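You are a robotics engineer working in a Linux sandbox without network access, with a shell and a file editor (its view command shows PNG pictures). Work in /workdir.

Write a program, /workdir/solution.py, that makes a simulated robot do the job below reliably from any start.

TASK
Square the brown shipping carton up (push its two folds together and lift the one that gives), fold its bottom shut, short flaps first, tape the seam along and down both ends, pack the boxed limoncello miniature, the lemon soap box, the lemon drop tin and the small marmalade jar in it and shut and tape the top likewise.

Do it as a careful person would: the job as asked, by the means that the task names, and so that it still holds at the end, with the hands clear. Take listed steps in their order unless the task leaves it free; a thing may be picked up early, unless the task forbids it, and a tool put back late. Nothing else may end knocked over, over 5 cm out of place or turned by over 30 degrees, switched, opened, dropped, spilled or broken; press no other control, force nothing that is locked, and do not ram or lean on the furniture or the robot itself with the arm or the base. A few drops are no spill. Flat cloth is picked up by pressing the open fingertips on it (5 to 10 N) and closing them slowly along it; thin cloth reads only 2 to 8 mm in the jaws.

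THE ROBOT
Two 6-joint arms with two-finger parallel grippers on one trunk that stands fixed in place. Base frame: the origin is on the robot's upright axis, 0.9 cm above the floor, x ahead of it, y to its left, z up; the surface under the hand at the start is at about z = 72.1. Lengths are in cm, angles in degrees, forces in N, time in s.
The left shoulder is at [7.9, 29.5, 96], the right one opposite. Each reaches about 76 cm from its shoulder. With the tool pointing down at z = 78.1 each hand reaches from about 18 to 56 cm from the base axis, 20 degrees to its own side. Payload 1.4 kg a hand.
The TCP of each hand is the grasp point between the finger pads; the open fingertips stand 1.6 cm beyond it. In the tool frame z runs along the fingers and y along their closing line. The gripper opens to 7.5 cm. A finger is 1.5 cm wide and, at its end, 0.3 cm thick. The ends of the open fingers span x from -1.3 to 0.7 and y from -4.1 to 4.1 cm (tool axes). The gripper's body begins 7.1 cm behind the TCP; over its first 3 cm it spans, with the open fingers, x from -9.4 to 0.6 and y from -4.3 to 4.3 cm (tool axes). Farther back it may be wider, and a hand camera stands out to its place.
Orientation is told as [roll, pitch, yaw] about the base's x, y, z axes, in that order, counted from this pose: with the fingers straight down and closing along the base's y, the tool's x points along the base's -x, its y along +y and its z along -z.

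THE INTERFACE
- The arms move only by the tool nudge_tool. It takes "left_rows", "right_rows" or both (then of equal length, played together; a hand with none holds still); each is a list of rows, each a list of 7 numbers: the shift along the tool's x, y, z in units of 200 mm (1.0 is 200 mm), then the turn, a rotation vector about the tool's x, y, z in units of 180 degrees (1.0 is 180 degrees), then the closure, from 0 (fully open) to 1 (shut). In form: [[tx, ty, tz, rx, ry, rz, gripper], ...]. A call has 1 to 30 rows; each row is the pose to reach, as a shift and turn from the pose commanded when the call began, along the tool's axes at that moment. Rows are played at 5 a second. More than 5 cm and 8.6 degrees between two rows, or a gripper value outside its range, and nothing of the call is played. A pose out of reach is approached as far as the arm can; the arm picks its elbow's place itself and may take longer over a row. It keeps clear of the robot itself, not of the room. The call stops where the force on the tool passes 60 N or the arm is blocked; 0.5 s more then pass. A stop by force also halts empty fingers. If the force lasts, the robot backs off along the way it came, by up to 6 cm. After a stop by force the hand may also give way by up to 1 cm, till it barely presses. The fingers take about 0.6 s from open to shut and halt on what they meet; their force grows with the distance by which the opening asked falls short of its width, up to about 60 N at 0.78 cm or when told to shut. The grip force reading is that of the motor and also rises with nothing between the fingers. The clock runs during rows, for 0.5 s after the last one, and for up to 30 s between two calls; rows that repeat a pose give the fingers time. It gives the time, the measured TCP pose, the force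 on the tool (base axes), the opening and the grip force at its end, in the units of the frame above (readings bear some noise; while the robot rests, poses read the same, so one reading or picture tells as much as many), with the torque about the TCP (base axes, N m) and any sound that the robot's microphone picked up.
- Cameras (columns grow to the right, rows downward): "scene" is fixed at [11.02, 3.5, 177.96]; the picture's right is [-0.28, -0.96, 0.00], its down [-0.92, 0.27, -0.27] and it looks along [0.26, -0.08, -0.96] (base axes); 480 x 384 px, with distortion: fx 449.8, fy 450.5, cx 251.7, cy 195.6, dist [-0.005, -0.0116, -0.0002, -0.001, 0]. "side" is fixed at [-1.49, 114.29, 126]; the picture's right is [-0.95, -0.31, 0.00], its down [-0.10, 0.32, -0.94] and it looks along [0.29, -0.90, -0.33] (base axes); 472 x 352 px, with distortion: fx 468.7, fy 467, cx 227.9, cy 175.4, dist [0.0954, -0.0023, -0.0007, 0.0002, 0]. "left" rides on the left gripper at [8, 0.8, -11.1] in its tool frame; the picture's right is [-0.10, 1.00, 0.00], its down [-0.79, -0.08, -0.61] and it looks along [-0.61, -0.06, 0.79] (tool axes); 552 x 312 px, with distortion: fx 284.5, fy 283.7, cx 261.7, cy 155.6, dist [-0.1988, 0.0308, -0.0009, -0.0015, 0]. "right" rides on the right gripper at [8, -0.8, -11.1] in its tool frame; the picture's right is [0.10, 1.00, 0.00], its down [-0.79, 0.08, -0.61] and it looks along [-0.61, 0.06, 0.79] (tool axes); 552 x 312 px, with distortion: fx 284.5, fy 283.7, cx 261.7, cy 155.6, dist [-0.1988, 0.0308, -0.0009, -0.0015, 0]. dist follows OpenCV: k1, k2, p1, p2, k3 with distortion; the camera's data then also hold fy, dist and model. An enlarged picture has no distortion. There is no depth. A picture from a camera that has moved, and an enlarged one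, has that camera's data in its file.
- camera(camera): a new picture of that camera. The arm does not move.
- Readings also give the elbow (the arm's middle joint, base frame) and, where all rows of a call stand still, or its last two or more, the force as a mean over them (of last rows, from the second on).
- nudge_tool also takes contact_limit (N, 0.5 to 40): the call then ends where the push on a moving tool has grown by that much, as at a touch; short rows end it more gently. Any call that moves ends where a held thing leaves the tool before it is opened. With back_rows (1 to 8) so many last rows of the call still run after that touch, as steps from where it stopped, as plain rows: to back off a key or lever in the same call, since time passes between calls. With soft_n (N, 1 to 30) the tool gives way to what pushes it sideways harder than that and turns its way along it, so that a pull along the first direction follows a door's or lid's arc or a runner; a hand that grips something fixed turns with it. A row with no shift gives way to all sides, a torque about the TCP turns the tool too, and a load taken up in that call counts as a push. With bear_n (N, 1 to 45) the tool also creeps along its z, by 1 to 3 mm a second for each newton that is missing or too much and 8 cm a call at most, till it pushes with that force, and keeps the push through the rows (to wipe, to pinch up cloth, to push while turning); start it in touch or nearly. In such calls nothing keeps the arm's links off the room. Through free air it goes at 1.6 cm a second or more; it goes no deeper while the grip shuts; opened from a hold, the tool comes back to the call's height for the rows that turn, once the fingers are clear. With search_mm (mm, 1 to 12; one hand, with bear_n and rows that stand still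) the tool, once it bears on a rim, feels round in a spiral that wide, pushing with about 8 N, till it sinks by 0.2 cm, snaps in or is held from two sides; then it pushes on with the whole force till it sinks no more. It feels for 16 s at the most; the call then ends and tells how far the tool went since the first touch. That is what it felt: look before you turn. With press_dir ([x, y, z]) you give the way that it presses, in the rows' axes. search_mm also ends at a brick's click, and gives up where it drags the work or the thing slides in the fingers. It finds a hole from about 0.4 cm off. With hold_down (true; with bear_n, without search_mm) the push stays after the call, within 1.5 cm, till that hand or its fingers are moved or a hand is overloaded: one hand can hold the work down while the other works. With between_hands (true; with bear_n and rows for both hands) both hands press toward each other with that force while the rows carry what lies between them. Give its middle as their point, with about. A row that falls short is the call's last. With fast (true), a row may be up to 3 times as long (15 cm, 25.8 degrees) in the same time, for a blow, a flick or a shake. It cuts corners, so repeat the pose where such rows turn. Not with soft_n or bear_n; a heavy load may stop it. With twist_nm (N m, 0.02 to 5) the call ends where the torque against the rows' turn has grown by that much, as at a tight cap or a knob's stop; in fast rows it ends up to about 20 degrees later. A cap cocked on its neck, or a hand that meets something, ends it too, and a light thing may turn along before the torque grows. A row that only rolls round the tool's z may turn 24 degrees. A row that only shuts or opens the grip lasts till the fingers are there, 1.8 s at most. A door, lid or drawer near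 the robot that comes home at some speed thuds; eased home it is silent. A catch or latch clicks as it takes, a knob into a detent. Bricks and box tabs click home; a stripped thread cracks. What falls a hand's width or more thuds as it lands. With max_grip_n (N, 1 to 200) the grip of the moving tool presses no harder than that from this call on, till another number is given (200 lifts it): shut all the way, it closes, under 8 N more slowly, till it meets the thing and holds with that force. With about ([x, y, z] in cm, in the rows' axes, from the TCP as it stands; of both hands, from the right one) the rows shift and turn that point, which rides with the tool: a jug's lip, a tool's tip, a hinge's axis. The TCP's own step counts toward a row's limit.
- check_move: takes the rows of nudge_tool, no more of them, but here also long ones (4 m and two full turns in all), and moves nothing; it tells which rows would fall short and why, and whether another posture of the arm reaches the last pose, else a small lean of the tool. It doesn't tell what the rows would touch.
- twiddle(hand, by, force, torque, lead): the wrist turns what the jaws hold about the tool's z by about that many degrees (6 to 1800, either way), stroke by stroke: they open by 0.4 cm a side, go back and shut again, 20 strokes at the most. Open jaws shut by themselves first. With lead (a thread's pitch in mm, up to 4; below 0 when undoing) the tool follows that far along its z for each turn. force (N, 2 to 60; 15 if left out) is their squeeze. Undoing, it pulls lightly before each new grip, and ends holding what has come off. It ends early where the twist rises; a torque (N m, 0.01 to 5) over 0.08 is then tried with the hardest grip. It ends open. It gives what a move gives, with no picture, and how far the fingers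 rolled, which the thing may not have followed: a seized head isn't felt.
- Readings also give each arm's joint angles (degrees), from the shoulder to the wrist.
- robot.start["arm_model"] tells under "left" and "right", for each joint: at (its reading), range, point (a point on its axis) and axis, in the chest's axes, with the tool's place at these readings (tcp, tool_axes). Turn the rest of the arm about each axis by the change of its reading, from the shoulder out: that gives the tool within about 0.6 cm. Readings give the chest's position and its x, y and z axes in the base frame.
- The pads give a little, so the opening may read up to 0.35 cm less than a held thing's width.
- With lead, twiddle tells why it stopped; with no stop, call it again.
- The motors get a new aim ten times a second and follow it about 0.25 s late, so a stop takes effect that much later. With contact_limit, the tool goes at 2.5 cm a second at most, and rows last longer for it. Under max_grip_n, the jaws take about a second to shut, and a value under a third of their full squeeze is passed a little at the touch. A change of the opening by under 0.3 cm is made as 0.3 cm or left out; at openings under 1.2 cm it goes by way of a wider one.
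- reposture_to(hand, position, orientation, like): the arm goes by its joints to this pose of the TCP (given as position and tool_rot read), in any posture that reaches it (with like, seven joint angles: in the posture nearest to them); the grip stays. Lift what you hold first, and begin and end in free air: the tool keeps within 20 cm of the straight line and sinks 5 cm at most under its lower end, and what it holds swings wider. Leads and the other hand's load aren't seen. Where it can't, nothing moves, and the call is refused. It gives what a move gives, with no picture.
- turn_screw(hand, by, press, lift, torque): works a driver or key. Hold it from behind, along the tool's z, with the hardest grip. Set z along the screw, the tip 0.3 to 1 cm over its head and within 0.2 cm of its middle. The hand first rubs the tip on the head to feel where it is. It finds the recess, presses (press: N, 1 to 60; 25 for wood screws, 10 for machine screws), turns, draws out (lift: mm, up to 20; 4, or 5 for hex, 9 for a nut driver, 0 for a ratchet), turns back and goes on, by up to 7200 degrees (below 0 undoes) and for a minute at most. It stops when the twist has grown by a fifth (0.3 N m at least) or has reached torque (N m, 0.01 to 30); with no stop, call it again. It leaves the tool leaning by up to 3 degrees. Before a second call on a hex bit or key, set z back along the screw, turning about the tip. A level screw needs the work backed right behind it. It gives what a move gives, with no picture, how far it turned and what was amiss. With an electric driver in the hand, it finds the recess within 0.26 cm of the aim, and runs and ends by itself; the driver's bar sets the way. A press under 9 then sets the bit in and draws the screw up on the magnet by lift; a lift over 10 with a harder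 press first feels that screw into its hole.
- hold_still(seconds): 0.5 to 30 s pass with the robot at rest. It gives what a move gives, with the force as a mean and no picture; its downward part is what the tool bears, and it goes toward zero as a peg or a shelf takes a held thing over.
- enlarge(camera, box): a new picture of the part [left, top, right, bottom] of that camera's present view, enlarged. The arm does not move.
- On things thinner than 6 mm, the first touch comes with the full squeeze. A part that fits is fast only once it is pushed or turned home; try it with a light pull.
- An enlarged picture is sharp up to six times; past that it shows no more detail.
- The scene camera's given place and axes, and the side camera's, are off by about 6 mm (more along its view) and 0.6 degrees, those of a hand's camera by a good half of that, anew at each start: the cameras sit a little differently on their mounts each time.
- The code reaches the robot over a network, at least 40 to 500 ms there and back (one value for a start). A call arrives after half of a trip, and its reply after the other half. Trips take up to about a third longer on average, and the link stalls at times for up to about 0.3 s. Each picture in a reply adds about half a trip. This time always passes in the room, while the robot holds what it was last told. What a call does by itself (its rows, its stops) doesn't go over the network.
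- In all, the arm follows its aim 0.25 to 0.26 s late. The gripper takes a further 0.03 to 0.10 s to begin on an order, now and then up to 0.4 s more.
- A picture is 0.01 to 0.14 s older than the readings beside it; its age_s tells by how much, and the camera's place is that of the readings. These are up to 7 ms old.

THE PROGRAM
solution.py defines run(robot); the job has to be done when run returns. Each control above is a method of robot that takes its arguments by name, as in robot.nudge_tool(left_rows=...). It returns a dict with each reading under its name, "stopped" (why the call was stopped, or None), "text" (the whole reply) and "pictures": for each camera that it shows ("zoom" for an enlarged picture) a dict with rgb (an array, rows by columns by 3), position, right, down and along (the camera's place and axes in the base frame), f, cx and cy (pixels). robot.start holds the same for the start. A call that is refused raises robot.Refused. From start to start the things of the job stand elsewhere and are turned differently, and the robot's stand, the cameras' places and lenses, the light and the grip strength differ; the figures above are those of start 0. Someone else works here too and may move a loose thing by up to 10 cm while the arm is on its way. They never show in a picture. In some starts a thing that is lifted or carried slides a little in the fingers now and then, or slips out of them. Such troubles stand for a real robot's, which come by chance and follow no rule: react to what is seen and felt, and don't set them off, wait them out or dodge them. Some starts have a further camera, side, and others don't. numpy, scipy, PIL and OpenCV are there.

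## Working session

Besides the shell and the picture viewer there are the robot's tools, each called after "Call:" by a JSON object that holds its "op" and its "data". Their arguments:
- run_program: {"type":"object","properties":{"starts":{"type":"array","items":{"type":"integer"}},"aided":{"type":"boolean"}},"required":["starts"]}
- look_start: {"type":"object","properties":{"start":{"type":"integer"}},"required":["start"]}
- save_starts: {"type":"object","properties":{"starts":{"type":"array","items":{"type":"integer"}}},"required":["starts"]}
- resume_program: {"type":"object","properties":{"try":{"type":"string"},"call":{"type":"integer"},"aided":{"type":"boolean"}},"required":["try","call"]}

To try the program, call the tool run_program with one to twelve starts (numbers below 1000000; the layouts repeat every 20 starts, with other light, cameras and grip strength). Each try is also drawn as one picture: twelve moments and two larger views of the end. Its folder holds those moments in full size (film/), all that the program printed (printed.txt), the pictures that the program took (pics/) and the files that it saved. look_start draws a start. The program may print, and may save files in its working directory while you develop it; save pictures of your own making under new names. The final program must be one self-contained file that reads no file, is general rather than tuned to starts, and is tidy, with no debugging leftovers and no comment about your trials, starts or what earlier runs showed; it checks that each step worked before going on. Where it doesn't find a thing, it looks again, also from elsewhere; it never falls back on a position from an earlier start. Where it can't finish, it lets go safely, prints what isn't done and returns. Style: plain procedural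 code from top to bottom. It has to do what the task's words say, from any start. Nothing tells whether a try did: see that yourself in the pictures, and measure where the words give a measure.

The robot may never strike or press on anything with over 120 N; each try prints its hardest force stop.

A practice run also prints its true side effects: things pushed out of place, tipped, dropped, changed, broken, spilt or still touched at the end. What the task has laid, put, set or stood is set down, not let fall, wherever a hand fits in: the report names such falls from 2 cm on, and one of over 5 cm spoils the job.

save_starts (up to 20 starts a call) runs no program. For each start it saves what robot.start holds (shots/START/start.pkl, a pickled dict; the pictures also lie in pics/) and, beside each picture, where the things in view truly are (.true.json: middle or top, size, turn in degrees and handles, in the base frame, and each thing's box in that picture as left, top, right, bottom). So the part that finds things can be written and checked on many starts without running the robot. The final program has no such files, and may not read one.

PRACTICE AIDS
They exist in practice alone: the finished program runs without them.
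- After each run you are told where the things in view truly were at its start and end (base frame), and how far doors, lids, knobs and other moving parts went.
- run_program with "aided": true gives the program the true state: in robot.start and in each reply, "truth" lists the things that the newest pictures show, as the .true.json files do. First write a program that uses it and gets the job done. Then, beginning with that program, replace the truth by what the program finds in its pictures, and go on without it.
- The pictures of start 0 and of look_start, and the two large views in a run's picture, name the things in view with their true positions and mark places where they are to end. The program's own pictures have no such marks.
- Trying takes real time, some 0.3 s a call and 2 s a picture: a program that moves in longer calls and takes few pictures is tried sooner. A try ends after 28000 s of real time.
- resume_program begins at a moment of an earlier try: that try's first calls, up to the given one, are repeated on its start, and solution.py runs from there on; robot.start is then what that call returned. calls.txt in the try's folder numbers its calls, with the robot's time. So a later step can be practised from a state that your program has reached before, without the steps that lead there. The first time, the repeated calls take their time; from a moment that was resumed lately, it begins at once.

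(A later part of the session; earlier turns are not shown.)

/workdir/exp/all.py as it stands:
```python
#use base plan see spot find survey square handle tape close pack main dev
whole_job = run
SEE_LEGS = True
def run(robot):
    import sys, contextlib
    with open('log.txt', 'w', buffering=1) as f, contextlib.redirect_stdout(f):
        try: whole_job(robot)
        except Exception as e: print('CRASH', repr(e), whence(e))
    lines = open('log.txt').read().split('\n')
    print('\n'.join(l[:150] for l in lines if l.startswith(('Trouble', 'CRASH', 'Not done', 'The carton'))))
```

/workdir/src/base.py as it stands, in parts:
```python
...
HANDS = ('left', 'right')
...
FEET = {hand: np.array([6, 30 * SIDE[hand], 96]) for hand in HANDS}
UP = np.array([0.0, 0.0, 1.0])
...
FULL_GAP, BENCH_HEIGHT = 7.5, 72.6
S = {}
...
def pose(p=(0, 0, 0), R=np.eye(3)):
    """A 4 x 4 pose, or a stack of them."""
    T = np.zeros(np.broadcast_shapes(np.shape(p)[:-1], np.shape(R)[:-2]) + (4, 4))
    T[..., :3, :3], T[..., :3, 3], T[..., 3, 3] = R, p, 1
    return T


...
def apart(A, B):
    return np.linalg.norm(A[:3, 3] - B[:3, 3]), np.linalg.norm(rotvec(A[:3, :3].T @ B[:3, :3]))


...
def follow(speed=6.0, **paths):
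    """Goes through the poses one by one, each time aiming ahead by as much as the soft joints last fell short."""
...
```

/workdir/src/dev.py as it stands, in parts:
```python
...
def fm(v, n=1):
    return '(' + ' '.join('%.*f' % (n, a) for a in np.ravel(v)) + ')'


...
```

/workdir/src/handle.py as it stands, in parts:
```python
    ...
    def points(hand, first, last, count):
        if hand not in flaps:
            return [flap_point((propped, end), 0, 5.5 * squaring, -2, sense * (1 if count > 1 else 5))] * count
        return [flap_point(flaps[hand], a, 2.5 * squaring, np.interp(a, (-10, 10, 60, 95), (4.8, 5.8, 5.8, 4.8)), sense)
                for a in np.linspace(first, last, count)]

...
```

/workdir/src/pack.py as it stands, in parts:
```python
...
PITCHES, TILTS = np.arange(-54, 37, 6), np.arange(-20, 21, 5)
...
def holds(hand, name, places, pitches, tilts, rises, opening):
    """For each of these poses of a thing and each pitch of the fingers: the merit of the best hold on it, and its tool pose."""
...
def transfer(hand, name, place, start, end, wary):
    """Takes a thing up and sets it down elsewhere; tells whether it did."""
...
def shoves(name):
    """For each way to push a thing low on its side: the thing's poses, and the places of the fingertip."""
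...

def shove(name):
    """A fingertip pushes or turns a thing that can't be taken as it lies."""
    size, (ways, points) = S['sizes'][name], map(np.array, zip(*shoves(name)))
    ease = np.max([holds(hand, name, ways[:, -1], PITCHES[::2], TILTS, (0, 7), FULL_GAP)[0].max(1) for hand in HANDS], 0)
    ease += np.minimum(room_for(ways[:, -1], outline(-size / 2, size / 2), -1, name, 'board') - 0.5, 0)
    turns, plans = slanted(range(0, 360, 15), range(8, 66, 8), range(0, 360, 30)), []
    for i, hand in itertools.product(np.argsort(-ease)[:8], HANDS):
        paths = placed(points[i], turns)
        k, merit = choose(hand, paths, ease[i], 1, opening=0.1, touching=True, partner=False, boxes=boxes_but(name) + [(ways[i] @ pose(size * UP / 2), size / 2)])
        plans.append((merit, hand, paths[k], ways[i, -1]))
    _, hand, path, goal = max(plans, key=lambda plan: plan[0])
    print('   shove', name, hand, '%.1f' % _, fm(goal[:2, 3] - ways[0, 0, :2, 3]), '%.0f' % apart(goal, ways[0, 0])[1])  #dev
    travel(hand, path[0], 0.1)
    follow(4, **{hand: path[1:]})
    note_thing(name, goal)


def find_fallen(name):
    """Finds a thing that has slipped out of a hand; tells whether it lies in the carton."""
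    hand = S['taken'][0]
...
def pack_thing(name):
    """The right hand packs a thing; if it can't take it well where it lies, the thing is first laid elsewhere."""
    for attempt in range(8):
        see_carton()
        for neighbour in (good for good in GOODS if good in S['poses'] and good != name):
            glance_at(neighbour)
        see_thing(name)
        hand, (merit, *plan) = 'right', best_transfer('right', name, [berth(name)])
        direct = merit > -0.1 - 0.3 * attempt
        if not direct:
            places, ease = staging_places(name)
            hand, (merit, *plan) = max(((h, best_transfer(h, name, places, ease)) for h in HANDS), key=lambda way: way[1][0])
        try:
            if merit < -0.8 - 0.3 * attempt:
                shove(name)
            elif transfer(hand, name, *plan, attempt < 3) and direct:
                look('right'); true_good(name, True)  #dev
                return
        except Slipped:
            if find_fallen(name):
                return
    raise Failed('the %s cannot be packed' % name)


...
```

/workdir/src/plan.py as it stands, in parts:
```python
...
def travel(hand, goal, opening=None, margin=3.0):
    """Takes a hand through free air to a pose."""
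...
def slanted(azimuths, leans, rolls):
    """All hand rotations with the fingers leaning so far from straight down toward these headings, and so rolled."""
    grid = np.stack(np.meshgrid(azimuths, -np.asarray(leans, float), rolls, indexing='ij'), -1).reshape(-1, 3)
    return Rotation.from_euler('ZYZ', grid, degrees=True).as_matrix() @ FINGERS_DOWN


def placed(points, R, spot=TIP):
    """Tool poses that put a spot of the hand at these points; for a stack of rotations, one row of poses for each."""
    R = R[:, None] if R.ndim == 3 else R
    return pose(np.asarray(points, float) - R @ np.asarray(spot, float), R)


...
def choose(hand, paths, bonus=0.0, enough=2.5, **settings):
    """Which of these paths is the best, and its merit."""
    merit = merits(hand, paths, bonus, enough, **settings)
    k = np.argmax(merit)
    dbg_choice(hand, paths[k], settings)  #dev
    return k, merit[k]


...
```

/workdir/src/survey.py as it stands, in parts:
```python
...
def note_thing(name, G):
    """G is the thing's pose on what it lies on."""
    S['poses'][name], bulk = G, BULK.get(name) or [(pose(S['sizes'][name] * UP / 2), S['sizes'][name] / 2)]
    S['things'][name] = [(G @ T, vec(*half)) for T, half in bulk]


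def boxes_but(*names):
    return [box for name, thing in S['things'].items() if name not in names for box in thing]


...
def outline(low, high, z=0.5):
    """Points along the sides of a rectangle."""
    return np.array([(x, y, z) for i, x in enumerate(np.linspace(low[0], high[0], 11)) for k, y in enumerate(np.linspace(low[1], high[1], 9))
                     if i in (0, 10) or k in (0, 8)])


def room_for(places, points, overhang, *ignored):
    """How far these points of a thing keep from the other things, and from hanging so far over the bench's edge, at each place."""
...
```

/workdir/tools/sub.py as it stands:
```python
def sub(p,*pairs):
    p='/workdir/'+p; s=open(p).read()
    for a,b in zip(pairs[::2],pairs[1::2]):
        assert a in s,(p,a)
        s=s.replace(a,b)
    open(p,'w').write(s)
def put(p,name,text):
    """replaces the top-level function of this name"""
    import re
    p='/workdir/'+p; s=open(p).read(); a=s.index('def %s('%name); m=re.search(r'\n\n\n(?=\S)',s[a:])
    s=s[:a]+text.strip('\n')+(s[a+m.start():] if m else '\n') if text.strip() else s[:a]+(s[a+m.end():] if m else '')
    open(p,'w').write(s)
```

```bash
cd /workdir && cat > /tmp/e3.py <<'EOF'
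import sys; sys.path.insert(0,'tools')
from sub import sub, put
sub('src/pack.py','''def shove(name):
    """A fingertip pushes or turns a thing that can't be taken as it lies."""
    size, (ways, points) = S['sizes'][name], map(np.array, zip(*shoves(name)))
    ease = np.max([holds(hand, name, ways[:, -1], PITCHES[::2], TILTS, (0, 7), FULL_GAP)[0].max(1) for hand in HANDS], 0)
    ease += np.minimum(room_for(ways[:, -1], outline(-size / 2, size / 2), -1, name, 'board') - 0.5, 0)
    turns, plans = slanted(range(0, 360, 15), range(8, 66, 8), range(0, 360, 30)), []
    for i, hand in itertools.product(np.argsort(-ease)[:8], HANDS):
        paths = placed(points[i], turns)
        k, merit = choose(hand, paths, ease[i], 1, opening=0.1, touching=True, partner=False, boxes=boxes_but(name) + [(ways[i] @ pose(size * UP / 2), size / 2)])
        plans.append((merit, hand, paths[k], ways[i, -1]))
    _, hand, path, goal = max(plans, key=lambda plan: plan[0])
    print('   shove', name, hand, '%.1f' % _, fm(goal[:2, 3] - ways[0, 0, :2, 3]), '%.0f' % apart(goal, ways[0, 0])[1])  #dev
    travel(hand, path[0], 0.1)
    follow(4, **{hand: path[1:]})
    note_thing(name, goal)
''','''def shove(name):
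    """A fingertip pushes or turns a thing, if it can be taken better after that; tells whether it did."""
    size, (ways, points) = S['sizes'][name], map(np.array, zip(*shoves(name)))
    ease = np.max([holds(hand, name, [ways[0, 0], *ways[:, -1]], PITCHES, TILTS, (0, 7), FULL_GAP)[0].max(1) for hand in HANDS], 0)
    gain = ease[1:] - ease[0] + np.minimum(room_for(ways[:, -1], outline(-size / 2, size / 2), -1, name, 'board') - 0.5, 0)
    turns, plans = slanted(range(0, 360, 15), range(8, 66, 8), range(0, 360, 30)), []
    for i, hand in itertools.product(np.argsort(-gain)[:10], HANDS):
        paths = placed(points[i], turns)
        k, merit = choose(hand, paths, gain[i], 1, opening=0.1, touching=True, partner=False, boxes=boxes_but(name) + [(ways[i] @ pose(size * UP / 2), size / 2)])
        plans.append((merit, hand, paths[k], ways[i, -1]))
    merit, hand, path, goal = max(plans, key=lambda plan: plan[0])
    print('   shove', name, hand, '%.1f' % merit, fm(goal[:2, 3] - ways[0, 0, :2, 3]), '%.0f' % apart(goal, ways[0, 0])[1])  #dev
    if merit < 1.6:
        return False
    travel(hand, path[0], 0.1)
    follow(4, **{hand: path[1:]})
    note_thing(name, goal)
    return True
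''','''            if merit < -0.8 - 0.3 * attempt:
                shove(name)
            elif transfer(hand, name, *plan, attempt < 3) and direct:''','''            if merit < -0.8 - 0.3 * attempt and shove(name):
                continue
            if transfer(hand, name, *plan, attempt < 3) and direct:''')
EOF
python3 /tmp/e3.py; python3 tools/build.py exp/all.py;  P=1 V=1 python3 tools/dry.py 11 2>&1 | grep -nE "take|shove|grip " | head -50
```

```text
5:   gun grip 2.2
11:   limoncello right take -4.0 put -9.1 pitch -48
12:   limoncello left take 0.4 put 2.0 pitch -12
13:   limoncello right take -2.5 put -2.9 pitch -54
14:lim.l(1.6 2.1 p-12 t-10)    grip 3.80/5 gap 0.00    limoncello right take 1.9 put -0.0 pitch -12
15:lim.r(2.0 0.9 p-12 t-0)    grip 3.80/5 gap 0.00    true limoncello (59.7 12.4 73.5) in carton (-36.9 -4.4 -23.5) tilt 0 age 345
16:   soap box right take -403.0 put 0.6 pitch 24
17:   soap box left take -403.2 put 2.0 pitch 12
18:   soap box right take -403.0 put 1.8 pitch 30
19:   shove soap box left 402.4 (1.6 -2.2) 70
20:   soap box right take -403.0 put 0.6 pitch 24
21:   soap box left take -1.9 put -0.8 pitch -48
22:   soap box right take -402.9 put 1.8 pitch 30
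23:   shove soap box right 1.8 (0.3 1.2) 29
24:   soap box right take -403.4 put 0.6 pitch 24
25:   soap box left take -1.3 put -0.8 pitch -48
26:   soap box right take -403.3 put 1.8 pitch 30
27:   shove soap box left 1.2 (-1.2 -2.2) 0
28:soa.l(1.6 1.9 p-48 t5)    grip 5.00/5 gap 0.00    soap box right take 2.0 put 0.6 pitch 18
29:soa.r(2.0 0.9 p18 t0)    grip 5.00/5 gap 0.00    true soap box (68.0 9.0 73.5) in carton (-32.1 -4.4 -31.0) tilt 0 age 409
30:   jar right take -1.5 put -6.8 pitch -48
31:   jar left take 2.1 put 2.1 pitch 12
32:   jar right take -1.5 put -0.7 pitch -48
33:jar.l(2.1 2.1 p12 t-0)    grip 5.20/5 gap 0.00    jar right take 2.0 put 0.8 pitch -12
34:jar.r(2.1 0.9 p-12 t0)    grip 5.20/5 gap 0.00    true jar (51.1 20.7 73.5) in carton (-46.6 -4.4 -16.4) tilt 0 age 448
35:   tin right take 0.8 put -0.3 pitch -30
36:   tin left take 2.0 put 2.0 pitch 12
37:   tin right take 0.8 put 1.0 pitch -30
38:tin.l(2.1 2.1 p12 t0)    grip 5.60/5 gap 0.00    tin right take 2.0 put 1.2 pitch 6
39:tin.r(2.1 1.3 p6 t-0)    grip 5.60/5 gap 0.00    true tin (47.7 12.3 73.5) in carton (-38.9 -4.4 -11.6) tilt 0 age 485
42:(48 -13 -42) 4.6/31    gun grip 2.2
```

```bash
cd /workdir && cat > /tmp/e4.py <<'EOF'
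import sys; sys.path.insert(0,'tools')
from sub import sub, put
sub('src/pack.py','''    ease = np.max([holds(hand, name, [ways[0, 0], *ways[:, -1]], PITCHES, TILTS, (0, 7), FULL_GAP)[0].max(1) for hand in HANDS], 0)
''','''    places = np.array([ways[0, 0], *ways[:, -1]])
    ease = np.max([np.maximum(holds(hand, name, places, PITCHES, TILTS, (0, 7), FULL_GAP)[0].max(1),
                              -np.linalg.norm(places[:, :3, 3] - FEET[hand], axis=1) / 3) for hand in HANDS], 0)
''')
EOF
python3 /tmp/e4.py; python3 tools/build.py exp/all.py;  P=1 V=1 python3 tools/dry.py 11 2>&1 | grep -nE "shove|^11 " | head -50
```

```text
19:   shove soap box left 22.5 (1.6 -2.2) 70
23:   shove soap box right 1.8 (0.3 1.2) 29
27:   shove soap box left 1.2 (-1.2 -2.2) 0
46:11 29s 742 bend.r(0.7,6) lay_carton.r(-0.1,11) 
```

Call:
{"op": "run_program", "data": {"starts": [1,3,4,5,10,11,12,13,14,16,18,19], "aided": true}}

```text
start 1: the program ran to its end; ended at 2068 s after 995 calls; force stops 0; side effects: none; picture: runs/099_start1/film.png
truly, at the start (base frame, cm): brown shipping carton middle [41.6, -38.1, 73.7], turned -108.0 degrees; boxed limoncello miniature middle [50.9, -1.6, 76.3], turned 24.0 degrees; brown shipping carton inside top [37.3, -36.7, 81.4], turned -108.0 degrees; lemon soap box middle [54.2, -10.1, 75.9], turned 24.0 degrees; lemon drop tin middle [42.3, 7.2, 75.9], turned 21.0 degrees; small marmalade jar middle [51.4, 10.7, 76.3], turned 21.0 degrees; brown shipping carton left bottom flap middle [34.6, -32.1, 74.3], turned to 0.0 degrees (shut 90.0, open 0.0); brown shipping carton front bottom flap middle [33.1, -35.3, 73.7], turned to 0.0 degrees (shut 90.0, open 0.0); brown shipping carton left wall middle [42.7,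 -34.7, 74.3], turned to 2.0 degrees (shut 90.0, open 0.0); brown shipping carton back bottom flap middle [28.5, -49.5, 74.6], turned to 0.0 degrees (shut 90.0, open 0.0); brown shipping carton back wall middle [36.9, -52.3, 74.6], turned to 178.0 degrees (shut 90.0, open 0.0); brown shipping carton left top flap middle [50.8, -37.4, 74.3], turned to 0.0 degrees (shut 90.0, open 0.0); brown shipping carton front top flap middle [50.0, -40.8, 73.7], turned to 0.0 degrees (shut 90.0, open 0.0); brown shipping carton right bottom flap middle [27.8, -53.0, 73.9], turned to -0.0 degrees (shut 90.0, open 0.0); brown shipping carton back top flap middle [45.4, -55.1, 74.6], turned to 0.0 degrees (shut 90.0, open 0.0); brown shipping carton right top flap middle [43.9, -58.3, 73.9], turned to -0.0 degrees (shut 90.0, open 0.0)
truly, at the end (base frame, cm): brown shipping carton middle [33.3, -28.6, 86.2], turned -55.0 degrees; boxed limoncello miniature middle [50.9, -1.6, 76.3], turned 24.0 degrees; brown shipping carton inside top [39.5, -24.1, 90.6], turned -55.0 degrees; lemon soap box middle [54.2, -10.1, 75.9], turned 24.0 degrees; lemon drop tin middle [42.3, 7.2, 75.9], turned 21.0 degrees; small marmalade jar middle [51.4, 10.7, 76.3], turned 21.0 degrees; brown shipping carton front bottom flap middle [36.4, -26.4, 91.2], turned to 90.3 degrees (shut 90.0, open 0.0); brown shipping carton right bottom flap middle [43.9, -30.2, 90.8], turned to 90.0 degrees (shut 90.0, open 0.0); brown shipping carton back bottom flap middle [42.9, -22.1, 91.2], turned to 90.3 degrees (shut 90.0, open 0.0); brown shipping carton left bottom flap middle [35.3, -18.3, 90.8], turned to 90.0 degrees (shut 90.0, open 0.0); brown shipping carton right wall middle [46.1, -33.4, 86.2], turned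 to 88.7 degrees (shut 90.0, open 0.0); brown shipping carton left wall middle [33.2, -15.1, 86.2], turned to 88.7 degrees (shut 90.0, open 0.0); brown shipping carton back wall middle [46.0, -19.9, 86.2], turned to 91.3 degrees (shut 90.0, open 0.0); brown shipping carton front top flap middle [33.3, -28.5, 77.3], turned to 0.7 degrees (shut 90.0, open 0.0); brown shipping carton right top flap middle [46.1, -33.4, 77.7], turned to -0.0 degrees (shut 90.0, open 0.0)
truly, parts that move: brown shipping carton left bottom flap turns from 90 (shut) to 0 (open) degrees: 0 at the start, 0 to 159.7 on the way, 90 at the end; brown shipping carton front bottom flap turns from 90 (shut) to 0 (open) degrees: 0 at the start, -4.6 to 90.3 on the way, 90.3 at the end; brown shipping carton left wall turns from 90 (shut) to 0 (open) degrees: 2 at the start, 2 to 135 on the way, 88.7 at the end; brown shipping carton back bottom flap turns from 90 (shut) to 0 (open) degrees: 0 at the start, -5.8 to 90.3 on the way, 90.3 at the end; brown shipping carton back wall turns from 90 (shut) to 0 (open) degrees: 178 at the start, 45 to 178 on the way, 91.3 at the end; brown shipping carton left top flap turns from 90 (shut) to 0 (open) degrees: 0 at the start, 0 to 0 on the way, 0 at the end; brown shipping carton front top flap turns from 90 (shut) to 0 (open) degrees: 0 at the start, -3.1 to 8.3 on the way, 0.7 at the end; brown shipping carton right bottom flap turns from 90 (shut) to 0 (open) degrees: -0 at the start, -6.3 to 155.2 on the way, 90 at the end
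Trouble: the tape does not hold the bottom shut
Trouble: the tape does not hold the bottom shut
Trouble: the tape does not hold the bottom shut
Trouble: the tape does not hold the bottom shut
Trouble: the tape does not hold the bottom shut
Not done: tape the bottom, pack the goods, fold the top shut, tape the top, put the tape gun back

start 3: the program ran to its end; ended at 774 s after 410 calls; force stops 0; side effects: none; picture: runs/099_start3/film.png
truly, at the start (base frame, cm): brown shipping carton middle [37.4, -17.9, 73.1], turned -74.0 degrees; boxed limoncello miniature middle [49.3, 16.1, 75.5], turned -150.0 degrees; brown shipping carton inside top [33.1, -19.1, 80.7], turned -74.0 degrees; lemon soap box middle [45.3, 24.0, 75.1], turned -150.0 degrees; lemon drop tin middle [58.5, 8.6, 75.2], turned -153.0 degrees; small marmalade jar middle [50.0, 4.2, 75.7], turned -153.0 degrees; brown shipping carton left bottom flap middle [28.2, -16.8, 73.7], turned to 0.0 degrees (shut 90.0, open 0.0); brown shipping carton left wall middle [36.4, -14.5, 73.7], turned to 2.0 degrees (shut 90.0, open 0.0); brown shipping carton front bottom flap middle [28.8, -20.3, 73.1], turned to 0.0 degrees (shut 90.0, open 0.0); brown shipping carton left top flap middle [44.6, -12.1, 73.7], turned to 0.0 degrees (shut 90.0, open 0.0); brown shipping carton front top flap middle [45.9, -15.4, 73.1], turned to 0.0 degrees (shut 90.0, open 0.0); terracotta tile middle [41.5, 59.3, 73.3], turned -94.0 degrees; brown shipping carton back bottom flap middle [33.0, -34.7, 74.0], turned to 0.0 degrees (shut 90.0, open 0.0); brown shipping carton back wall middle [41.5, -32.3, 74.0], turned to 178.0 degrees (shut 90.0, open 0.0); brown shipping carton back top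 flap middle [50.0, -29.8, 74.0], turned to 0.0 degrees (shut 90.0, open 0.0); folded blue t-shirt middle [60.8, 57.1, 78.0], turned -94.0 degrees
truly, at the end (base frame, cm): brown shipping carton middle [59.6, -1.8, 85.9], turned 12.0 degrees; boxed limoncello miniature middle [49.3, 16.1, 75.5], turned -150.0 degrees; brown shipping carton inside top [58.6, 4.7, 91.9], turned 12.0 degrees; lemon soap box middle [45.3, 24.0, 75.1], turned -150.0 degrees; lemon drop tin middle [58.5, 8.6, 75.2], turned -153.0 degrees; small marmalade jar middle [50.0, 4.3, 75.7], turned -153.0 degrees
truly, parts that move: brown shipping carton left bottom flap turns from 90 (shut) to 0 (open) degrees: 0 at the start, -0.4 to 157.5 on the way, 90 at the end; brown shipping carton left wall turns from 90 (shut) to 0 (open) degrees: 2 at the start, 2 to 135 on the way, 87.4 at the end; brown shipping carton front bottom flap turns from 90 (shut) to 0 (open) degrees: 0 at the start, -2.5 to 90.3 on the way, 90.2 at the end; brown shipping carton left top flap turns from 90 (shut) to 0 (open) degrees: 0 at the start, 0 to 0.2 on the way, 0.2 at the end; brown shipping carton front top flap turns from 90 (shut) to 0 (open) degrees: 0 at the start, -0.7 to 4 on the way, 0.5 at the end; brown shipping carton back bottom flap turns from 90 (shut) to 0 (open) degrees: 0 at the start, -2.3 to 90.3 on the way, 90.3 at the end; brown shipping carton back wall turns from 90 (shut) to 0 (open) degrees: 178 at the start, 45 to 178 on the way, 92.6 at the end; brown shipping carton back top flap turns from 90 (shut) to 0 (open) degrees: 0 at the start, 0 to 2.3 on the way, 1.1 at the end
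Trouble: the carton is not to be seen
Trouble: the carton is not to be seen
Not done: tape the bottom, pack the goods, fold the top shut, tape the top, put the tape gun back

start 4: the program ran to its end; ended at 619 s after 235 calls; force stops 0; side effects: none; picture: runs/099_start4/film.png
truly, at the start (base frame, cm): brown shipping carton middle [44.4, -10.2, 73.2], turned -69.0 degrees; boxed limoncello miniature middle [47.5, 25.9, 75.8], turned 169.0 degrees; brown shipping carton inside top [40.2, -11.8, 80.9], turned -69.0 degrees; lemon soap box middle [49.3, 33.6, 75.4], turned 169.0 degrees; lemon drop tin middle [49.8, 15.3, 75.4], turned 166.0 degrees; small marmalade jar middle [40.5, 17.5, 75.8], turned 166.0 degrees; order board middle [47.0, 24.1, 73.4], turned 166.0 degrees; brown shipping carton left bottom flap middle [35.2, -10.0, 73.8], turned to 0.0 degrees (shut 90.0, open 0.0); brown shipping carton front bottom flap middle [36.1, -13.4, 73.2], turned to 0.0 degrees (shut 90.0, open 0.0); brown shipping carton left wall middle [43.1, -6.9, 73.8], turned to 2.0 degrees (shut 90.0, open 0.0); brown shipping carton back bottom flap middle [41.6, -27.4, 74.1], turned to 0.0 degrees (shut 90.0, open 0.0); brown shipping carton left top flap middle [51.0, -3.8, 73.8], turned to 0.0 degrees (shut 90.0, open 0.0); brown shipping carton back wall middle [49.9, -24.1, 74.1], turned to 178.0 degrees (shut 90.0, open 0.0); brown shipping carton front top flap middle [52.6, -6.9, 73.2], turned to 0.0 degrees (shut 90.0, open 0.0); brown shipping carton back top flap middle [58.1, -20.9, 74.1], turned to 0.0 degrees (shut 90.0, open 0.0)
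truly, at the end (base frame, cm): brown shipping carton middle [62.2, -10.5, 85.7], turned 36.0 degrees; boxed limoncello miniature middle [47.5, 25.9, 75.8], turned 169.0 degrees; brown shipping carton inside top [57.7, -4.3, 90.1], turned 36.0 degrees; lemon soap box middle [49.3, 33.6, 75.4], turned 169.0 degrees; lemon drop tin middle [49.7, 15.6, 75.4], turned 167.0 degrees; small marmalade jar middle [40.5, 17.5, 75.8], turned 166.0 degrees
truly, parts that move: brown shipping carton left bottom flap turns from 90 (shut) to 0 (open) degrees: 0 at the start, 0 to 0.4 on the way, 0.4 at the end; brown shipping carton front bottom flap turns from 90 (shut) to 0 (open) degrees: 0 at the start, -0.9 to 0.1 on the way, 0.1 at the end; brown shipping carton left wall turns from 90 (shut) to 0 (open) degrees: 2 at the start, 2 to 135 on the way, 70.5 at the end; brown shipping carton back bottom flap turns from 90 (shut) to 0 (open) degrees: 0 at the start, 0 to 0 on the way, -0 at the end; brown shipping carton left top flap turns from 90 (shut) to 0 (open) degrees: 0 at the start, 0 to 1.4 on the way, 0.8 at the end; brown shipping carton back wall turns from 90 (shut) to 0 (open) degrees: 178 at the start, 45 to 178 on the way, 109.5 at the end; brown shipping carton front top flap turns from 90 (shut) to 0 (open) degrees: 0 at the start, 0 to 1.4 on the way, 0.4 at the end; brown shipping carton back top flap turns from 90 (shut) to 0 (open) degrees: 0 at the start, 0 to 1.1 on the way, 1.1 at the end
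Trouble: the left hand cannot reach where it should go
Trouble: the left hand cannot reach where it should go
Trouble: the left hand cannot reach where it should go
Trouble: the left hand cannot reach where it should go
Trouble: the left hand cannot reach where it should go
Not done: fold the bottom shut, tape the bottom, pack the goods, fold the top shut, tape the top, put the tape gun back

start 5: the program ran to its end; ended at 1045 s after 550 calls; force stops 0; side effects: none; picture: runs/099_start5/film.png
truly, at the start (base frame, cm): brown shipping carton middle [37.1, -18.7, 72.6], turned -70.0 degrees; boxed limoncello miniature middle [50.4, 20.4, 75.1], turned -143.0 degrees; brown shipping carton inside top [32.9, -20.2, 80.2], turned -70.0 degrees; lemon soap box middle [45.8, 27.2, 74.7], turned -143.0 degrees; lemon drop tin middle [59.7, 14.4, 74.6], turned -146.0 degrees; small marmalade jar middle [52.6, 9.6, 75.2], turned -146.0 degrees; brown shipping carton left wall middle [35.9, -15.4, 73.2], turned to 2.0 degrees (shut 90.0, open 0.0); brown shipping carton left bottom flap middle [27.9, -18.3, 73.2], turned to 0.0 degrees (shut 90.0, open 0.0); brown shipping carton left top flap middle [43.9, -12.5, 73.2], turned to 0.0 degrees (shut 90.0, open 0.0); brown shipping carton front bottom flap middle [28.8, -21.7, 72.6], turned to 0.0 degrees (shut 90.0, open 0.0); brown shipping carton front top flap middle [45.5, -15.6, 72.6], turned to 0.0 degrees (shut 90.0, open 0.0); brown shipping carton back wall middle [42.3, -32.8, 73.5], turned to 178.0 degrees (shut 90.0, open 0.0); brown shipping carton back bottom flap middle [33.9, -35.8, 73.5], turned to 0.0 degrees (shut 90.0, open 0.0); brown shipping carton back top flap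 middle [50.6, -29.7, 73.5], turned to 0.0 degrees (shut 90.0, open 0.0); brown shipping carton right top flap middle [51.5, -33.1, 72.8], turned to -0.0 degrees (shut 90.0, open 0.0); terracotta tile middle [44.6, 61.1, 72.8], turned -98.0 degrees
truly, at the end (base frame, cm): brown shipping carton middle [51.9, 13.6, 85.6], turned 15.0 degrees; boxed limoncello miniature middle [50.4, 20.5, 75.1], turned -144.0 degrees; brown shipping carton inside top [50.2, 20.0, 91.5], turned 15.0 degrees; lemon soap box middle [45.8, 27.2, 74.7], turned -143.0 degrees; lemon drop tin middle [61.3, 9.6, 74.6], turned -176.0 degrees; small marmalade jar middle [52.6, 9.6, 75.2], turned -146.0 degrees; brown shipping carton back bottom flap middle [49.7, 23.7, 92.8], turned to 90.3 degrees (shut 90.0, open 0.0); brown shipping carton left bottom flap middle [43.3, 18.0, 91.7], turned to 90.0 degrees (shut 90.0, open 0.0); brown shipping carton back wall middle [48.5, 28.3, 88.6], turned to 91.9 degrees (shut 90.0, open 0.0); brown shipping carton left wall middle [39.4, 18.1, 87.1], turned to 88.1 degrees (shut 90.0, open 0.0); brown shipping carton front bottom flap middle [51.2, 16.2, 91.3], turned to 90.2 degrees (shut 90.0, open 0.0); brown shipping carton right bottom flap middle [57.5, 22.0, 91.7], turned to 90.0 degrees (shut 90.0, open 0.0); brown shipping carton back top flap middle [48.1, 29.9, 79.9], turned to 1.3 degrees (shut 90.0, open 0.0)
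truly, parts that move: brown shipping carton left wall turns from 90 (shut) to 0 (open) degrees: 2 at the start, 2 to 135 on the way, 88.1 at the end; brown shipping carton left bottom flap turns from 90 (shut) to 0 (open) degrees: 0 at the start, -0.4 to 154.5 on the way, 90 at the end; brown shipping carton left top flap turns from 90 (shut) to 0 (open) degrees: 0 at the start, 0 to 0 on the way, 0 at the end; brown shipping carton front bottom flap turns from 90 (shut) to 0 (open) degrees: 0 at the start, -4.1 to 90.3 on the way, 90.2 at the end; brown shipping carton front top flap turns from 90 (shut) to 0 (open) degrees: 0 at the start, -3.6 to 5.8 on the way, 1 at the end; brown shipping carton back wall turns from 90 (shut) to 0 (open) degrees: 178 at the start, 45 to 178 on the way, 91.9 at the end; brown shipping carton back bottom flap turns from 90 (shut) to 0 (open) degrees: 0 at the start, -4.2 to 90.3 on the way, 90.3 at the end; brown shipping carton back top flap turns from 90 (shut) to 0 (open) degrees: 0 at the start, 0 to 6.8 on the way, 1.3 at the end
Trouble: the carton is not to be seen
Trouble: the carton is not to be seen
Not done: tape the bottom, pack the goods, fold the top shut, tape the top, put the tape gun back

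start 10: the program ran to its end; ended at 2316 s after 1129 calls; force stops 0; side effects: none; picture: runs/099_start10/film.png
truly, at the start (base frame, cm): brown shipping carton middle [49.3, -6.8, 72.6], turned -31.0 degrees; boxed limoncello miniature middle [35.6, 30.7, 75.1], turned -175.0 degrees; brown shipping carton inside top [47.0, -10.6, 80.3], turned -31.0 degrees; lemon soap box middle [35.2, 39.7, 74.7], turned -175.0 degrees; lemon drop tin middle [40.8, 19.7, 74.7], turned -178.0 degrees; small marmalade jar middle [31.2, 19.3, 75.4], turned -178.0 degrees; order board middle [35.7, 28.6, 72.8], turned -178.0 degrees; brown shipping carton left bottom flap middle [41.9, -12.2, 73.2], turned to 0.0 degrees (shut 90.0, open 0.0); brown shipping carton front bottom flap middle [44.7, -14.3, 72.6], turned to 0.0 degrees (shut 90.0, open 0.0); brown shipping carton left wall middle [46.3, -4.9, 73.2], turned to 2.0 degrees (shut 90.0, open 0.0); brown shipping carton left top flap middle [50.8, 2.3, 73.2], turned to 0.0 degrees (shut 90.0, open 0.0); brown shipping carton front top flap middle [54.0, 0.8, 72.6], turned to 0.0 degrees (shut 90.0, open 0.0); brown shipping carton back bottom flap middle [57.5, -22.2, 73.5], turned to 0.0 degrees (shut 90.0, open 0.0); brown shipping carton back wall middle [62.1, -14.6, 73.5], turned to 178.0 degrees (shut 90.0, open 0.0)
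truly, at the end (base frame, cm): brown shipping carton middle [54.5, -6.0, 77.6], turned -42.0 degrees; boxed limoncello miniature middle [51.0, -6.9, 74.9], turned -40.0 degrees; brown shipping carton inside top [49.3, -11.7, 73.2], turned -42.0 degrees; lemon soap box middle [44.6, -9.4, 74.6], turned 137.0 degrees; lemon drop tin middle [45.2, -9.7, 77.5], turned -49.0 degrees; small marmalade jar middle [50.0, -14.3, 75.1], turned 5.0 degrees
truly, parts that move: brown shipping carton left bottom flap turns from 90 (shut) to 0 (open) degrees: 0 at the start, -0.8 to 153.5 on the way, 89.7 at the end; brown shipping carton front bottom flap turns from 90 (shut) to 0 (open) degrees: 0 at the start, -2.3 to 90.3 on the way, 90 at the end; brown shipping carton left wall turns from 90 (shut) to 0 (open) degrees: 2 at the start, 2 to 135 on the way, 87.5 at the end; brown shipping carton left top flap turns from 90 (shut) to 0 (open) degrees: 0 at the start, -52.8 to 108.6 on the way, 90 at the end; brown shipping carton front top flap turns from 90 (shut) to 0 (open) degrees: 0 at the start, -1.8 to 90.3 on the way, 90.3 at the end; brown shipping carton back bottom flap turns from 90 (shut) to 0 (open) degrees: 0 at the start, -1.6 to 90.3 on the way, 90 at the end; brown shipping carton back wall turns from 90 (shut) to 0 (open) degrees: 178 at the start, 45 to 178 on the way, 92.5 at the end; brown shipping carton back top flap turns from 90 (shut) to 0 (open) degrees: 0 at the start, -2.3 to 90.3 on the way, 90.3 at the end
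[ WARN:0@1493.549] global loadsave.cpp:1063 imwrite_ Unsupported depth image for selected encoder is fallbacked to CV_8U.
The carton is packed, and taped at both ends.

start 11: the program ran to its end; ended at 1044 s after 494 calls; force stops 0; side effects: none; picture: runs/099_start11/film.png
truly, at the start (base frame, cm): brown shipping carton middle [42.8, -16.1, 72.9], turned -102.0 degrees; boxed limoncello miniature middle [59.7, 12.4, 75.3], turned 71.0 degrees; brown shipping carton inside top [38.4, -15.2, 80.5], turned -102.0 degrees; lemon soap box middle [68.0, 9.0, 74.9], turned 71.0 degrees; lemon drop tin middle [47.7, 12.3, 75.0], turned 68.0 degrees; small marmalade jar middle [51.1, 20.7, 75.5], turned 68.0 degrees; brown shipping carton back bottom flap middle [31.0, -29.0, 73.8], turned to 0.0 degrees (shut 90.0, open 0.0); brown shipping carton front bottom flap middle [34.1, -14.3, 72.9], turned to 0.0 degrees (shut 90.0, open 0.0); brown shipping carton back wall middle [39.7, -30.8, 73.8], turned to 178.0 degrees (shut 90.0, open 0.0); brown shipping carton left bottom flap middle [35.2, -10.9, 73.5], turned to 0.0 degrees (shut 90.0, open 0.0); brown shipping carton left wall middle [43.5, -12.7, 73.5], turned to 2.0 degrees (shut 90.0, open 0.0); brown shipping carton back top flap middle [48.4, -32.6, 73.8], turned to 0.0 degrees (shut 90.0, open 0.0); brown shipping carton front top flap middle [51.5, -17.9, 72.9], turned to 0.0 degrees (shut 90.0, open 0.0); brown shipping carton left top flap middle [51.8, -14.4, 73.5], turned to 0.0 degrees (shut 90.0, open 0.0); terracotta tile middle [45.1, 60.4, 73.1], turned -89.0 degrees; folded blue t-shirt middle [64.6, 59.7, 77.8], turned -89.0 degrees
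truly, at the end (base frame, cm): brown shipping carton middle [45.1, 17.3, 86.2], turned 0.0 degrees; boxed limoncello miniature middle [60.4, 12.1, 75.3], turned 64.0 degrees; brown shipping carton inside top [45.1, 25.2, 90.2], turned 0.0 degrees; lemon soap box middle [68.0, 9.0, 74.9], turned 71.0 degrees; lemon drop tin middle [47.7, 12.2, 75.0], turned 68.0 degrees; small marmalade jar middle [51.1, 20.8, 75.5], turned 66.0 degrees; brown shipping carton left bottom flap middle [38.1, 25.1, 90.4], turned to 90.0 degrees (shut 90.0, open 0.0); brown shipping carton back bottom flap middle [45.7, 29.1, 90.6], turned to 90.3 degrees (shut 90.0, open 0.0); brown shipping carton left wall middle [34.2, 25.0, 85.7], turned to 87.7 degrees (shut 90.0, open 0.0); brown shipping carton front bottom flap middle [45.1, 21.3, 91.0], turned to 90.2 degrees (shut 90.0, open 0.0); brown shipping carton back wall middle [45.7, 32.6, 85.3], turned to 92.3 degrees (shut 90.0, open 0.0); brown shipping carton right bottom flap middle [52.8, 25.3, 90.4], turned to 90.0 degrees (shut 90.0, open 0.0)
truly, parts that move: brown shipping carton back bottom flap turns from 90 (shut) to 0 (open) degrees: 0 at the start, -4.7 to 90.3 on the way, 90.3 at the end; brown shipping carton front bottom flap turns from 90 (shut) to 0 (open) degrees: 0 at the start, -5.4 to 90.3 on the way, 90.2 at the end; brown shipping carton back wall turns from 90 (shut) to 0 (open) degrees: 178 at the start, 45 to 178 on the way, 92.3 at the end; brown shipping carton left bottom flap turns from 90 (shut) to 0 (open) degrees: 0 at the start, -0.2 to 155.7 on the way, 90 at the end; brown shipping carton left wall turns from 90 (shut) to 0 (open) degrees: 2 at the start, 2 to 135 on the way, 87.7 at the end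; brown shipping carton back top flap turns from 90 (shut) to 0 (open) degrees: 0 at the start, 0 to 3.5 on the way, 1.4 at the end; brown shipping carton front top flap turns from 90 (shut) to 0 (open) degrees: 0 at the start, -2 to 9.9 on the way, 1 at the end; brown shipping carton left top flap turns from 90 (shut) to 0 (open) degrees: 0 at the start, 0 to 0 on the way, 0 at the end
Trouble: the carton is not to be seen
Trouble: the carton is not to be seen
Not done: tape the bottom, pack the goods, fold the top shut, tape the top, put the tape gun back

start 12: the program ran to its end; ended at 927 s after 347 calls; force stops 0; side effects: none; picture: runs/099_start12/film.png
truly, at the start (base frame, cm): brown shipping carton middle [25.0, -27.7, 72.8], turned -126.0 degrees; boxed limoncello miniature middle [42.7, -0.6, 75.3], turned -60.0 degrees; brown shipping carton inside top [21.4, -25.1, 80.5], turned -126.0 degrees; lemon soap box middle [35.2, -4.4, 74.9], turned -60.0 degrees; lemon drop tin middle [49.9, 8.0, 74.9], turned -63.0 degrees; small marmalade jar middle [53.9, 0.1, 75.5], turned -63.0 degrees; terracotta tile middle [41.7, 44.4, 73.1], turned -103.0 degrees; folded blue t-shirt middle [60.4, 39.1, 77.8], turned -103.0 degrees; folded blue t-shirt middle [60.4, 38.6, 75.7], turned -102.0 degrees; folded blue t-shirt middle [60.4, 39.2, 73.7], turned -105.0 degrees; brown shipping carton left wall middle [27.1, -24.8, 73.5], turned to 2.0 degrees (shut 90.0, open 0.0); brown shipping carton left top flap middle [34.0, -29.8, 73.5], turned to 0.0 degrees (shut 90.0, open 0.0); brown shipping carton front top flap middle [32.3, -32.8, 72.8], turned to 0.0 degrees (shut 90.0, open 0.0); brown shipping carton left bottom flap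 middle [20.2, -19.9, 73.5], turned to 0.0 degrees (shut 90.0, open 0.0); brown shipping carton front bottom flap middle [17.8, -22.5, 72.8], turned to 0.0 degrees (shut 90.0, open 0.0); brown shipping carton back wall middle [16.3, -39.9, 73.8], turned to 178.0 degrees (shut 90.0, open 0.0)
truly, at the end (base frame, cm): brown shipping carton middle [50.7, -32.5, 84.8], turned -26.0 degrees; boxed limoncello miniature middle [42.8, -0.4, 75.3], turned -61.0 degrees; brown shipping carton inside top [54.0, -25.7, 89.5], turned -26.0 degrees; lemon soap box middle [35.3, -4.1, 74.9], turned -60.0 degrees; lemon drop tin middle [50.1, 8.2, 74.9], turned -64.0 degrees; small marmalade jar middle [54.0, 0.3, 75.5], turned -64.0 degrees; brown shipping carton front bottom flap middle [50.5, -32.8, 93.7], turned to -1.5 degrees (shut 90.0, open 0.0); brown shipping carton left bottom flap middle [42.9, -20.6, 93.5], turned to -0.1 degrees (shut 90.0, open 0.0); brown shipping carton left wall middle [43.1, -20.3, 85.0], turned to 97.6 degrees (shut 90.0, open 0.0); brown shipping carton back bottom flap middle [55.5, -18.1, 94.2], turned to -1.4 degrees (shut 90.0, open 0.0); brown shipping carton right bottom flap middle [61.5, -29.8, 93.2], turned to 26.0 degrees (shut 90.0, open 0.0)
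truly, parts that move: brown shipping carton left wall turns from 90 (shut) to 0 (open) degrees: 2 at the start, 2 to 135 on the way, 97.6 at the end; brown shipping carton left top flap turns from 90 (shut) to 0 (open) degrees: 0 at the start, -28.2 to 9.7 on the way, -15.6 at the end; brown shipping carton front top flap turns from 90 (shut) to 0 (open) degrees: 0 at the start, -49 to 1.5 on the way, -27.8 at the end; brown shipping carton left bottom flap turns from 90 (shut) to 0 (open) degrees: 0 at the start, -0.2 to 5.2 on the way, -0.1 at the end; brown shipping carton front bottom flap turns from 90 (shut) to 0 (open) degrees: 0 at the start, -14 to 10 on the way, -1.5 at the end; brown shipping carton back wall turns from 90 (shut) to 0 (open) degrees: 178 at the start, 45 to 178 on the way, 79 at the end; brown shipping carton back top flap turns from 90 (shut) to 0 (open) degrees: 0 at the start, -0.3 to 12.7 on the way, 4.5 at the end; brown shipping carton back bottom flap turns from 90 (shut) to 0 (open) degrees: 0 at the start, -6.3 to 0.5 on the way, -1.4 at the end
Trouble: the carton is not to be seen
Trouble: the carton is not to be seen
Not done: fold the bottom shut, tape the bottom, pack the goods, fold the top shut, tape the top, put the tape gun back

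start 13: the program ran to its end; ended at 1890 s after 1037 calls; force stops 0; side effects: none; picture: runs/099_start13/film.png
truly, at the start (base frame, cm): brown shipping carton middle [38.7, -27.6, 72.3], turned -112.0 degrees; boxed limoncello miniature middle [48.2, 4.4, 74.9], turned 155.0 degrees; brown shipping carton inside top [34.5, -26.0, 80.0], turned -112.0 degrees; lemon soap box middle [52.0, 11.6, 74.5], turned 155.0 degrees; lemon drop tin middle [47.8, -6.7, 74.4], turned 152.0 degrees; small marmalade jar middle [39.1, -2.1, 74.9], turned 152.0 degrees; terracotta tile middle [37.2, 49.5, 72.6], turned -91.0 degrees; folded blue t-shirt middle [56.7, 48.3, 77.3], turned -90.0 degrees; brown shipping carton left bottom flap middle [32.1, -21.2, 73.0], turned to 0.0 degrees (shut 90.0, open 0.0); brown shipping carton front bottom flap middle [30.4, -24.3, 72.3], turned to 0.0 degrees (shut 90.0, open 0.0); folded blue t-shirt middle [56.7, 47.8, 75.2], turned -89.0 degrees; brown shipping carton left wall middle [40.0, -24.3, 73.0], turned to 2.0 degrees (shut 90.0, open 0.0); folded blue t-shirt middle [56.6, 48.4, 73.2], turned -92.0 degrees; brown shipping carton back bottom flap middle [24.9, -38.2, 73.2], turned to 0.0 degrees (shut 90.0, open 0.0); brown shipping carton back wall middle [33.1, -41.5, 73.2], turned to 178.0 degrees (shut 90.0, open 0.0); brown shipping carton left top flap middle [47.8, -27.5, 73.0], turned to 0.0 degrees (shut 90.0, open 0.0)
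truly, at the end (base frame, cm): brown shipping carton middle [39.3, -19.2, 77.4], turned -56.0 degrees; boxed limoncello miniature middle [35.8, -18.7, 74.7], turned -53.0 degrees; brown shipping carton inside top [33.0, -23.5, 72.9], turned -56.0 degrees; lemon soap box middle [28.8, -19.7, 74.4], turned -56.0 degrees; lemon drop tin middle [26.1, -21.4, 77.3], turned -24.0 degrees; small marmalade jar middle [32.5, -26.2, 74.6], turned 91.0 degrees; brown shipping carton back top flap middle [29.9, -25.8, 82.4], turned to 90.3 degrees (shut 90.0, open 0.0); brown shipping carton right top flap middle [37.1, -29.7, 82.1], turned to 90.0 degrees (shut 90.0, open 0.0); brown shipping carton front top flap middle [36.2, -21.3, 82.4], turned to 90.3 degrees (shut 90.0, open 0.0); brown shipping carton back wall middle [26.7, -28.0, 77.4], turned to 90.9 degrees (shut 90.0, open 0.0); brown shipping carton left top flap middle [28.9, -17.5, 82.1], turned to 90.0 degrees (shut 90.0, open 0.0); brown shipping carton right wall middle [39.3, -32.8, 77.4], turned to 89.1 degrees (shut 90.0, open 0.0)
truly, parts that move: brown shipping carton left bottom flap turns from 90 (shut) to 0 (open) degrees: 0 at the start, -0.1 to 158.8 on the way, 89.7 at the end; brown shipping carton front bottom flap turns from 90 (shut) to 0 (open) degrees: 0 at the start, -4.1 to 90.3 on the way, 90 at the end; brown shipping carton left wall turns from 90 (shut) to 0 (open) degrees: 2 at the start, 2 to 135 on the way, 89.1 at the end; brown shipping carton back bottom flap turns from 90 (shut) to 0 (open) degrees: 0 at the start, -4.6 to 90.3 on the way, 90 at the end; brown shipping carton back wall turns from 90 (shut) to 0 (open) degrees: 178 at the start, 45 to 178 on the way, 90.9 at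 the end; brown shipping carton left top flap turns from 90 (shut) to 0 (open) degrees: 0 at the start, -58.4 to 103.8 on the way, 90 at the end; brown shipping carton front top flap turns from 90 (shut) to 0 (open) degrees: 0 at the start, -1.3 to 90.3 on the way, 90.3 at the end; brown shipping carton back top flap turns from 90 (shut) to 0 (open) degrees: 0 at the start, -5.3 to 90.3 on the way, 90.3 at the end
[ WARN:0@1447.091] global loadsave.cpp:1063 imwrite_ Unsupported depth image for selected encoder is fallbacked to CV_8U.
The carton is packed, and taped at both ends.

start 14: the program ran to its end; ended at 1836 s after 1037 calls; force stops 0; side effects: none; picture: runs/099_start14/film.png
truly, at the start (base frame, cm): brown shipping carton middle [39.8, -17.6, 73.2], turned -66.0 degrees; boxed limoncello miniature middle [44.1, 11.1, 75.9], turned 61.0 degrees; brown shipping carton inside top [35.7, -19.5, 80.9], turned -66.0 degrees; lemon soap box middle [51.5, 6.4, 75.4], turned 61.0 degrees; lemon drop tin middle [32.4, 13.0, 75.4], turned 58.0 degrees; small marmalade jar middle [37.3, 20.8, 75.9], turned 58.0 degrees; order board middle [42.3, 12.2, 73.4], turned 58.0 degrees; brown shipping carton left bottom flap middle [30.6, -17.9, 73.8], turned to 0.0 degrees (shut 90.0, open 0.0); brown shipping carton left wall middle [38.3, -14.4, 73.8], turned to 2.0 degrees (shut 90.0, open 0.0); brown shipping carton front bottom flap middle [31.7, -21.3, 73.2], turned to 0.0 degrees (shut 90.0, open 0.0); brown shipping carton left top flap middle [46.1, -10.9, 73.8], turned to 0.0 degrees (shut 90.0, open 0.0); brown shipping carton front top flap middle [47.9, -14.0, 73.2], turned to 0.0 degrees (shut 90.0, open 0.0); brown shipping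 carton back bottom flap middle [37.8, -35.0, 74.1], turned to 0.0 degrees (shut 90.0, open 0.0); brown shipping carton back wall middle [45.9, -31.3, 74.1], turned to 178.0 degrees (shut 90.0, open 0.0); brown shipping carton back top flap middle [54.0, -27.6, 74.1], turned to 0.0 degrees (shut 90.0, open 0.0); brown shipping carton right top flap middle [55.1, -31.0, 73.5], turned to -0.0 degrees (shut 90.0, open 0.0)
truly, at the end (base frame, cm): brown shipping carton middle [53.0, -10.1, 78.3], turned -41.0 degrees; boxed limoncello miniature middle [49.8, -10.3, 75.6], turned 140.0 degrees; brown shipping carton inside top [48.1, -15.9, 73.8], turned -41.0 degrees; lemon soap box middle [43.0, -13.5, 75.3], turned 138.0 degrees; lemon drop tin middle [43.7, -13.6, 78.4], turned 68.0 degrees; small marmalade jar middle [48.6, -17.3, 75.4], turned -30.0 degrees; brown shipping carton back top flap middle [45.8, -19.1, 83.3], turned to 90.3 degrees (shut 90.0, open 0.0)
truly, parts that move: brown shipping carton left bottom flap turns from 90 (shut) to 0 (open) degrees: 0 at the start, -3.8 to 154 on the way, 89.7 at the end; brown shipping carton left wall turns from 90 (shut) to 0 (open) degrees: 2 at the start, 2 to 135 on the way, 88.5 at the end; brown shipping carton front bottom flap turns from 90 (shut) to 0 (open) degrees: 0 at the start, -2.2 to 90.3 on the way, 90 at the end; brown shipping carton left top flap turns from 90 (shut) to 0 (open) degrees: 0 at the start, -53.7 to 111.7 on the way, 90 at the end; brown shipping carton front top flap turns from 90 (shut) to 0 (open) degrees: 0 at the start, -1.5 to 90.3 on the way, 90.3 at the end; brown shipping carton back bottom flap turns from 90 (shut) to 0 (open) degrees: 0 at the start, -1.7 to 90.3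 on the way, 90 at the end; brown shipping carton back wall turns from 90 (shut) to 0 (open) degrees: 178 at the start, 45 to 178 on the way, 91.5 at the end; brown shipping carton back top flap turns from 90 (shut) to 0 (open) degrees: 0 at the start, -6.8 to 90.3 on the way, 90.3 at the end
[ WARN:0@1292.852] global loadsave.cpp:1063 imwrite_ Unsupported depth image for selected encoder is fallbacked to CV_8U.
The carton is packed, and taped at both ends.

start 16: the program ran to its end; ended at 1980 s after 1085 calls; force stops 0; side effects: none; picture: runs/099_start16/film.png
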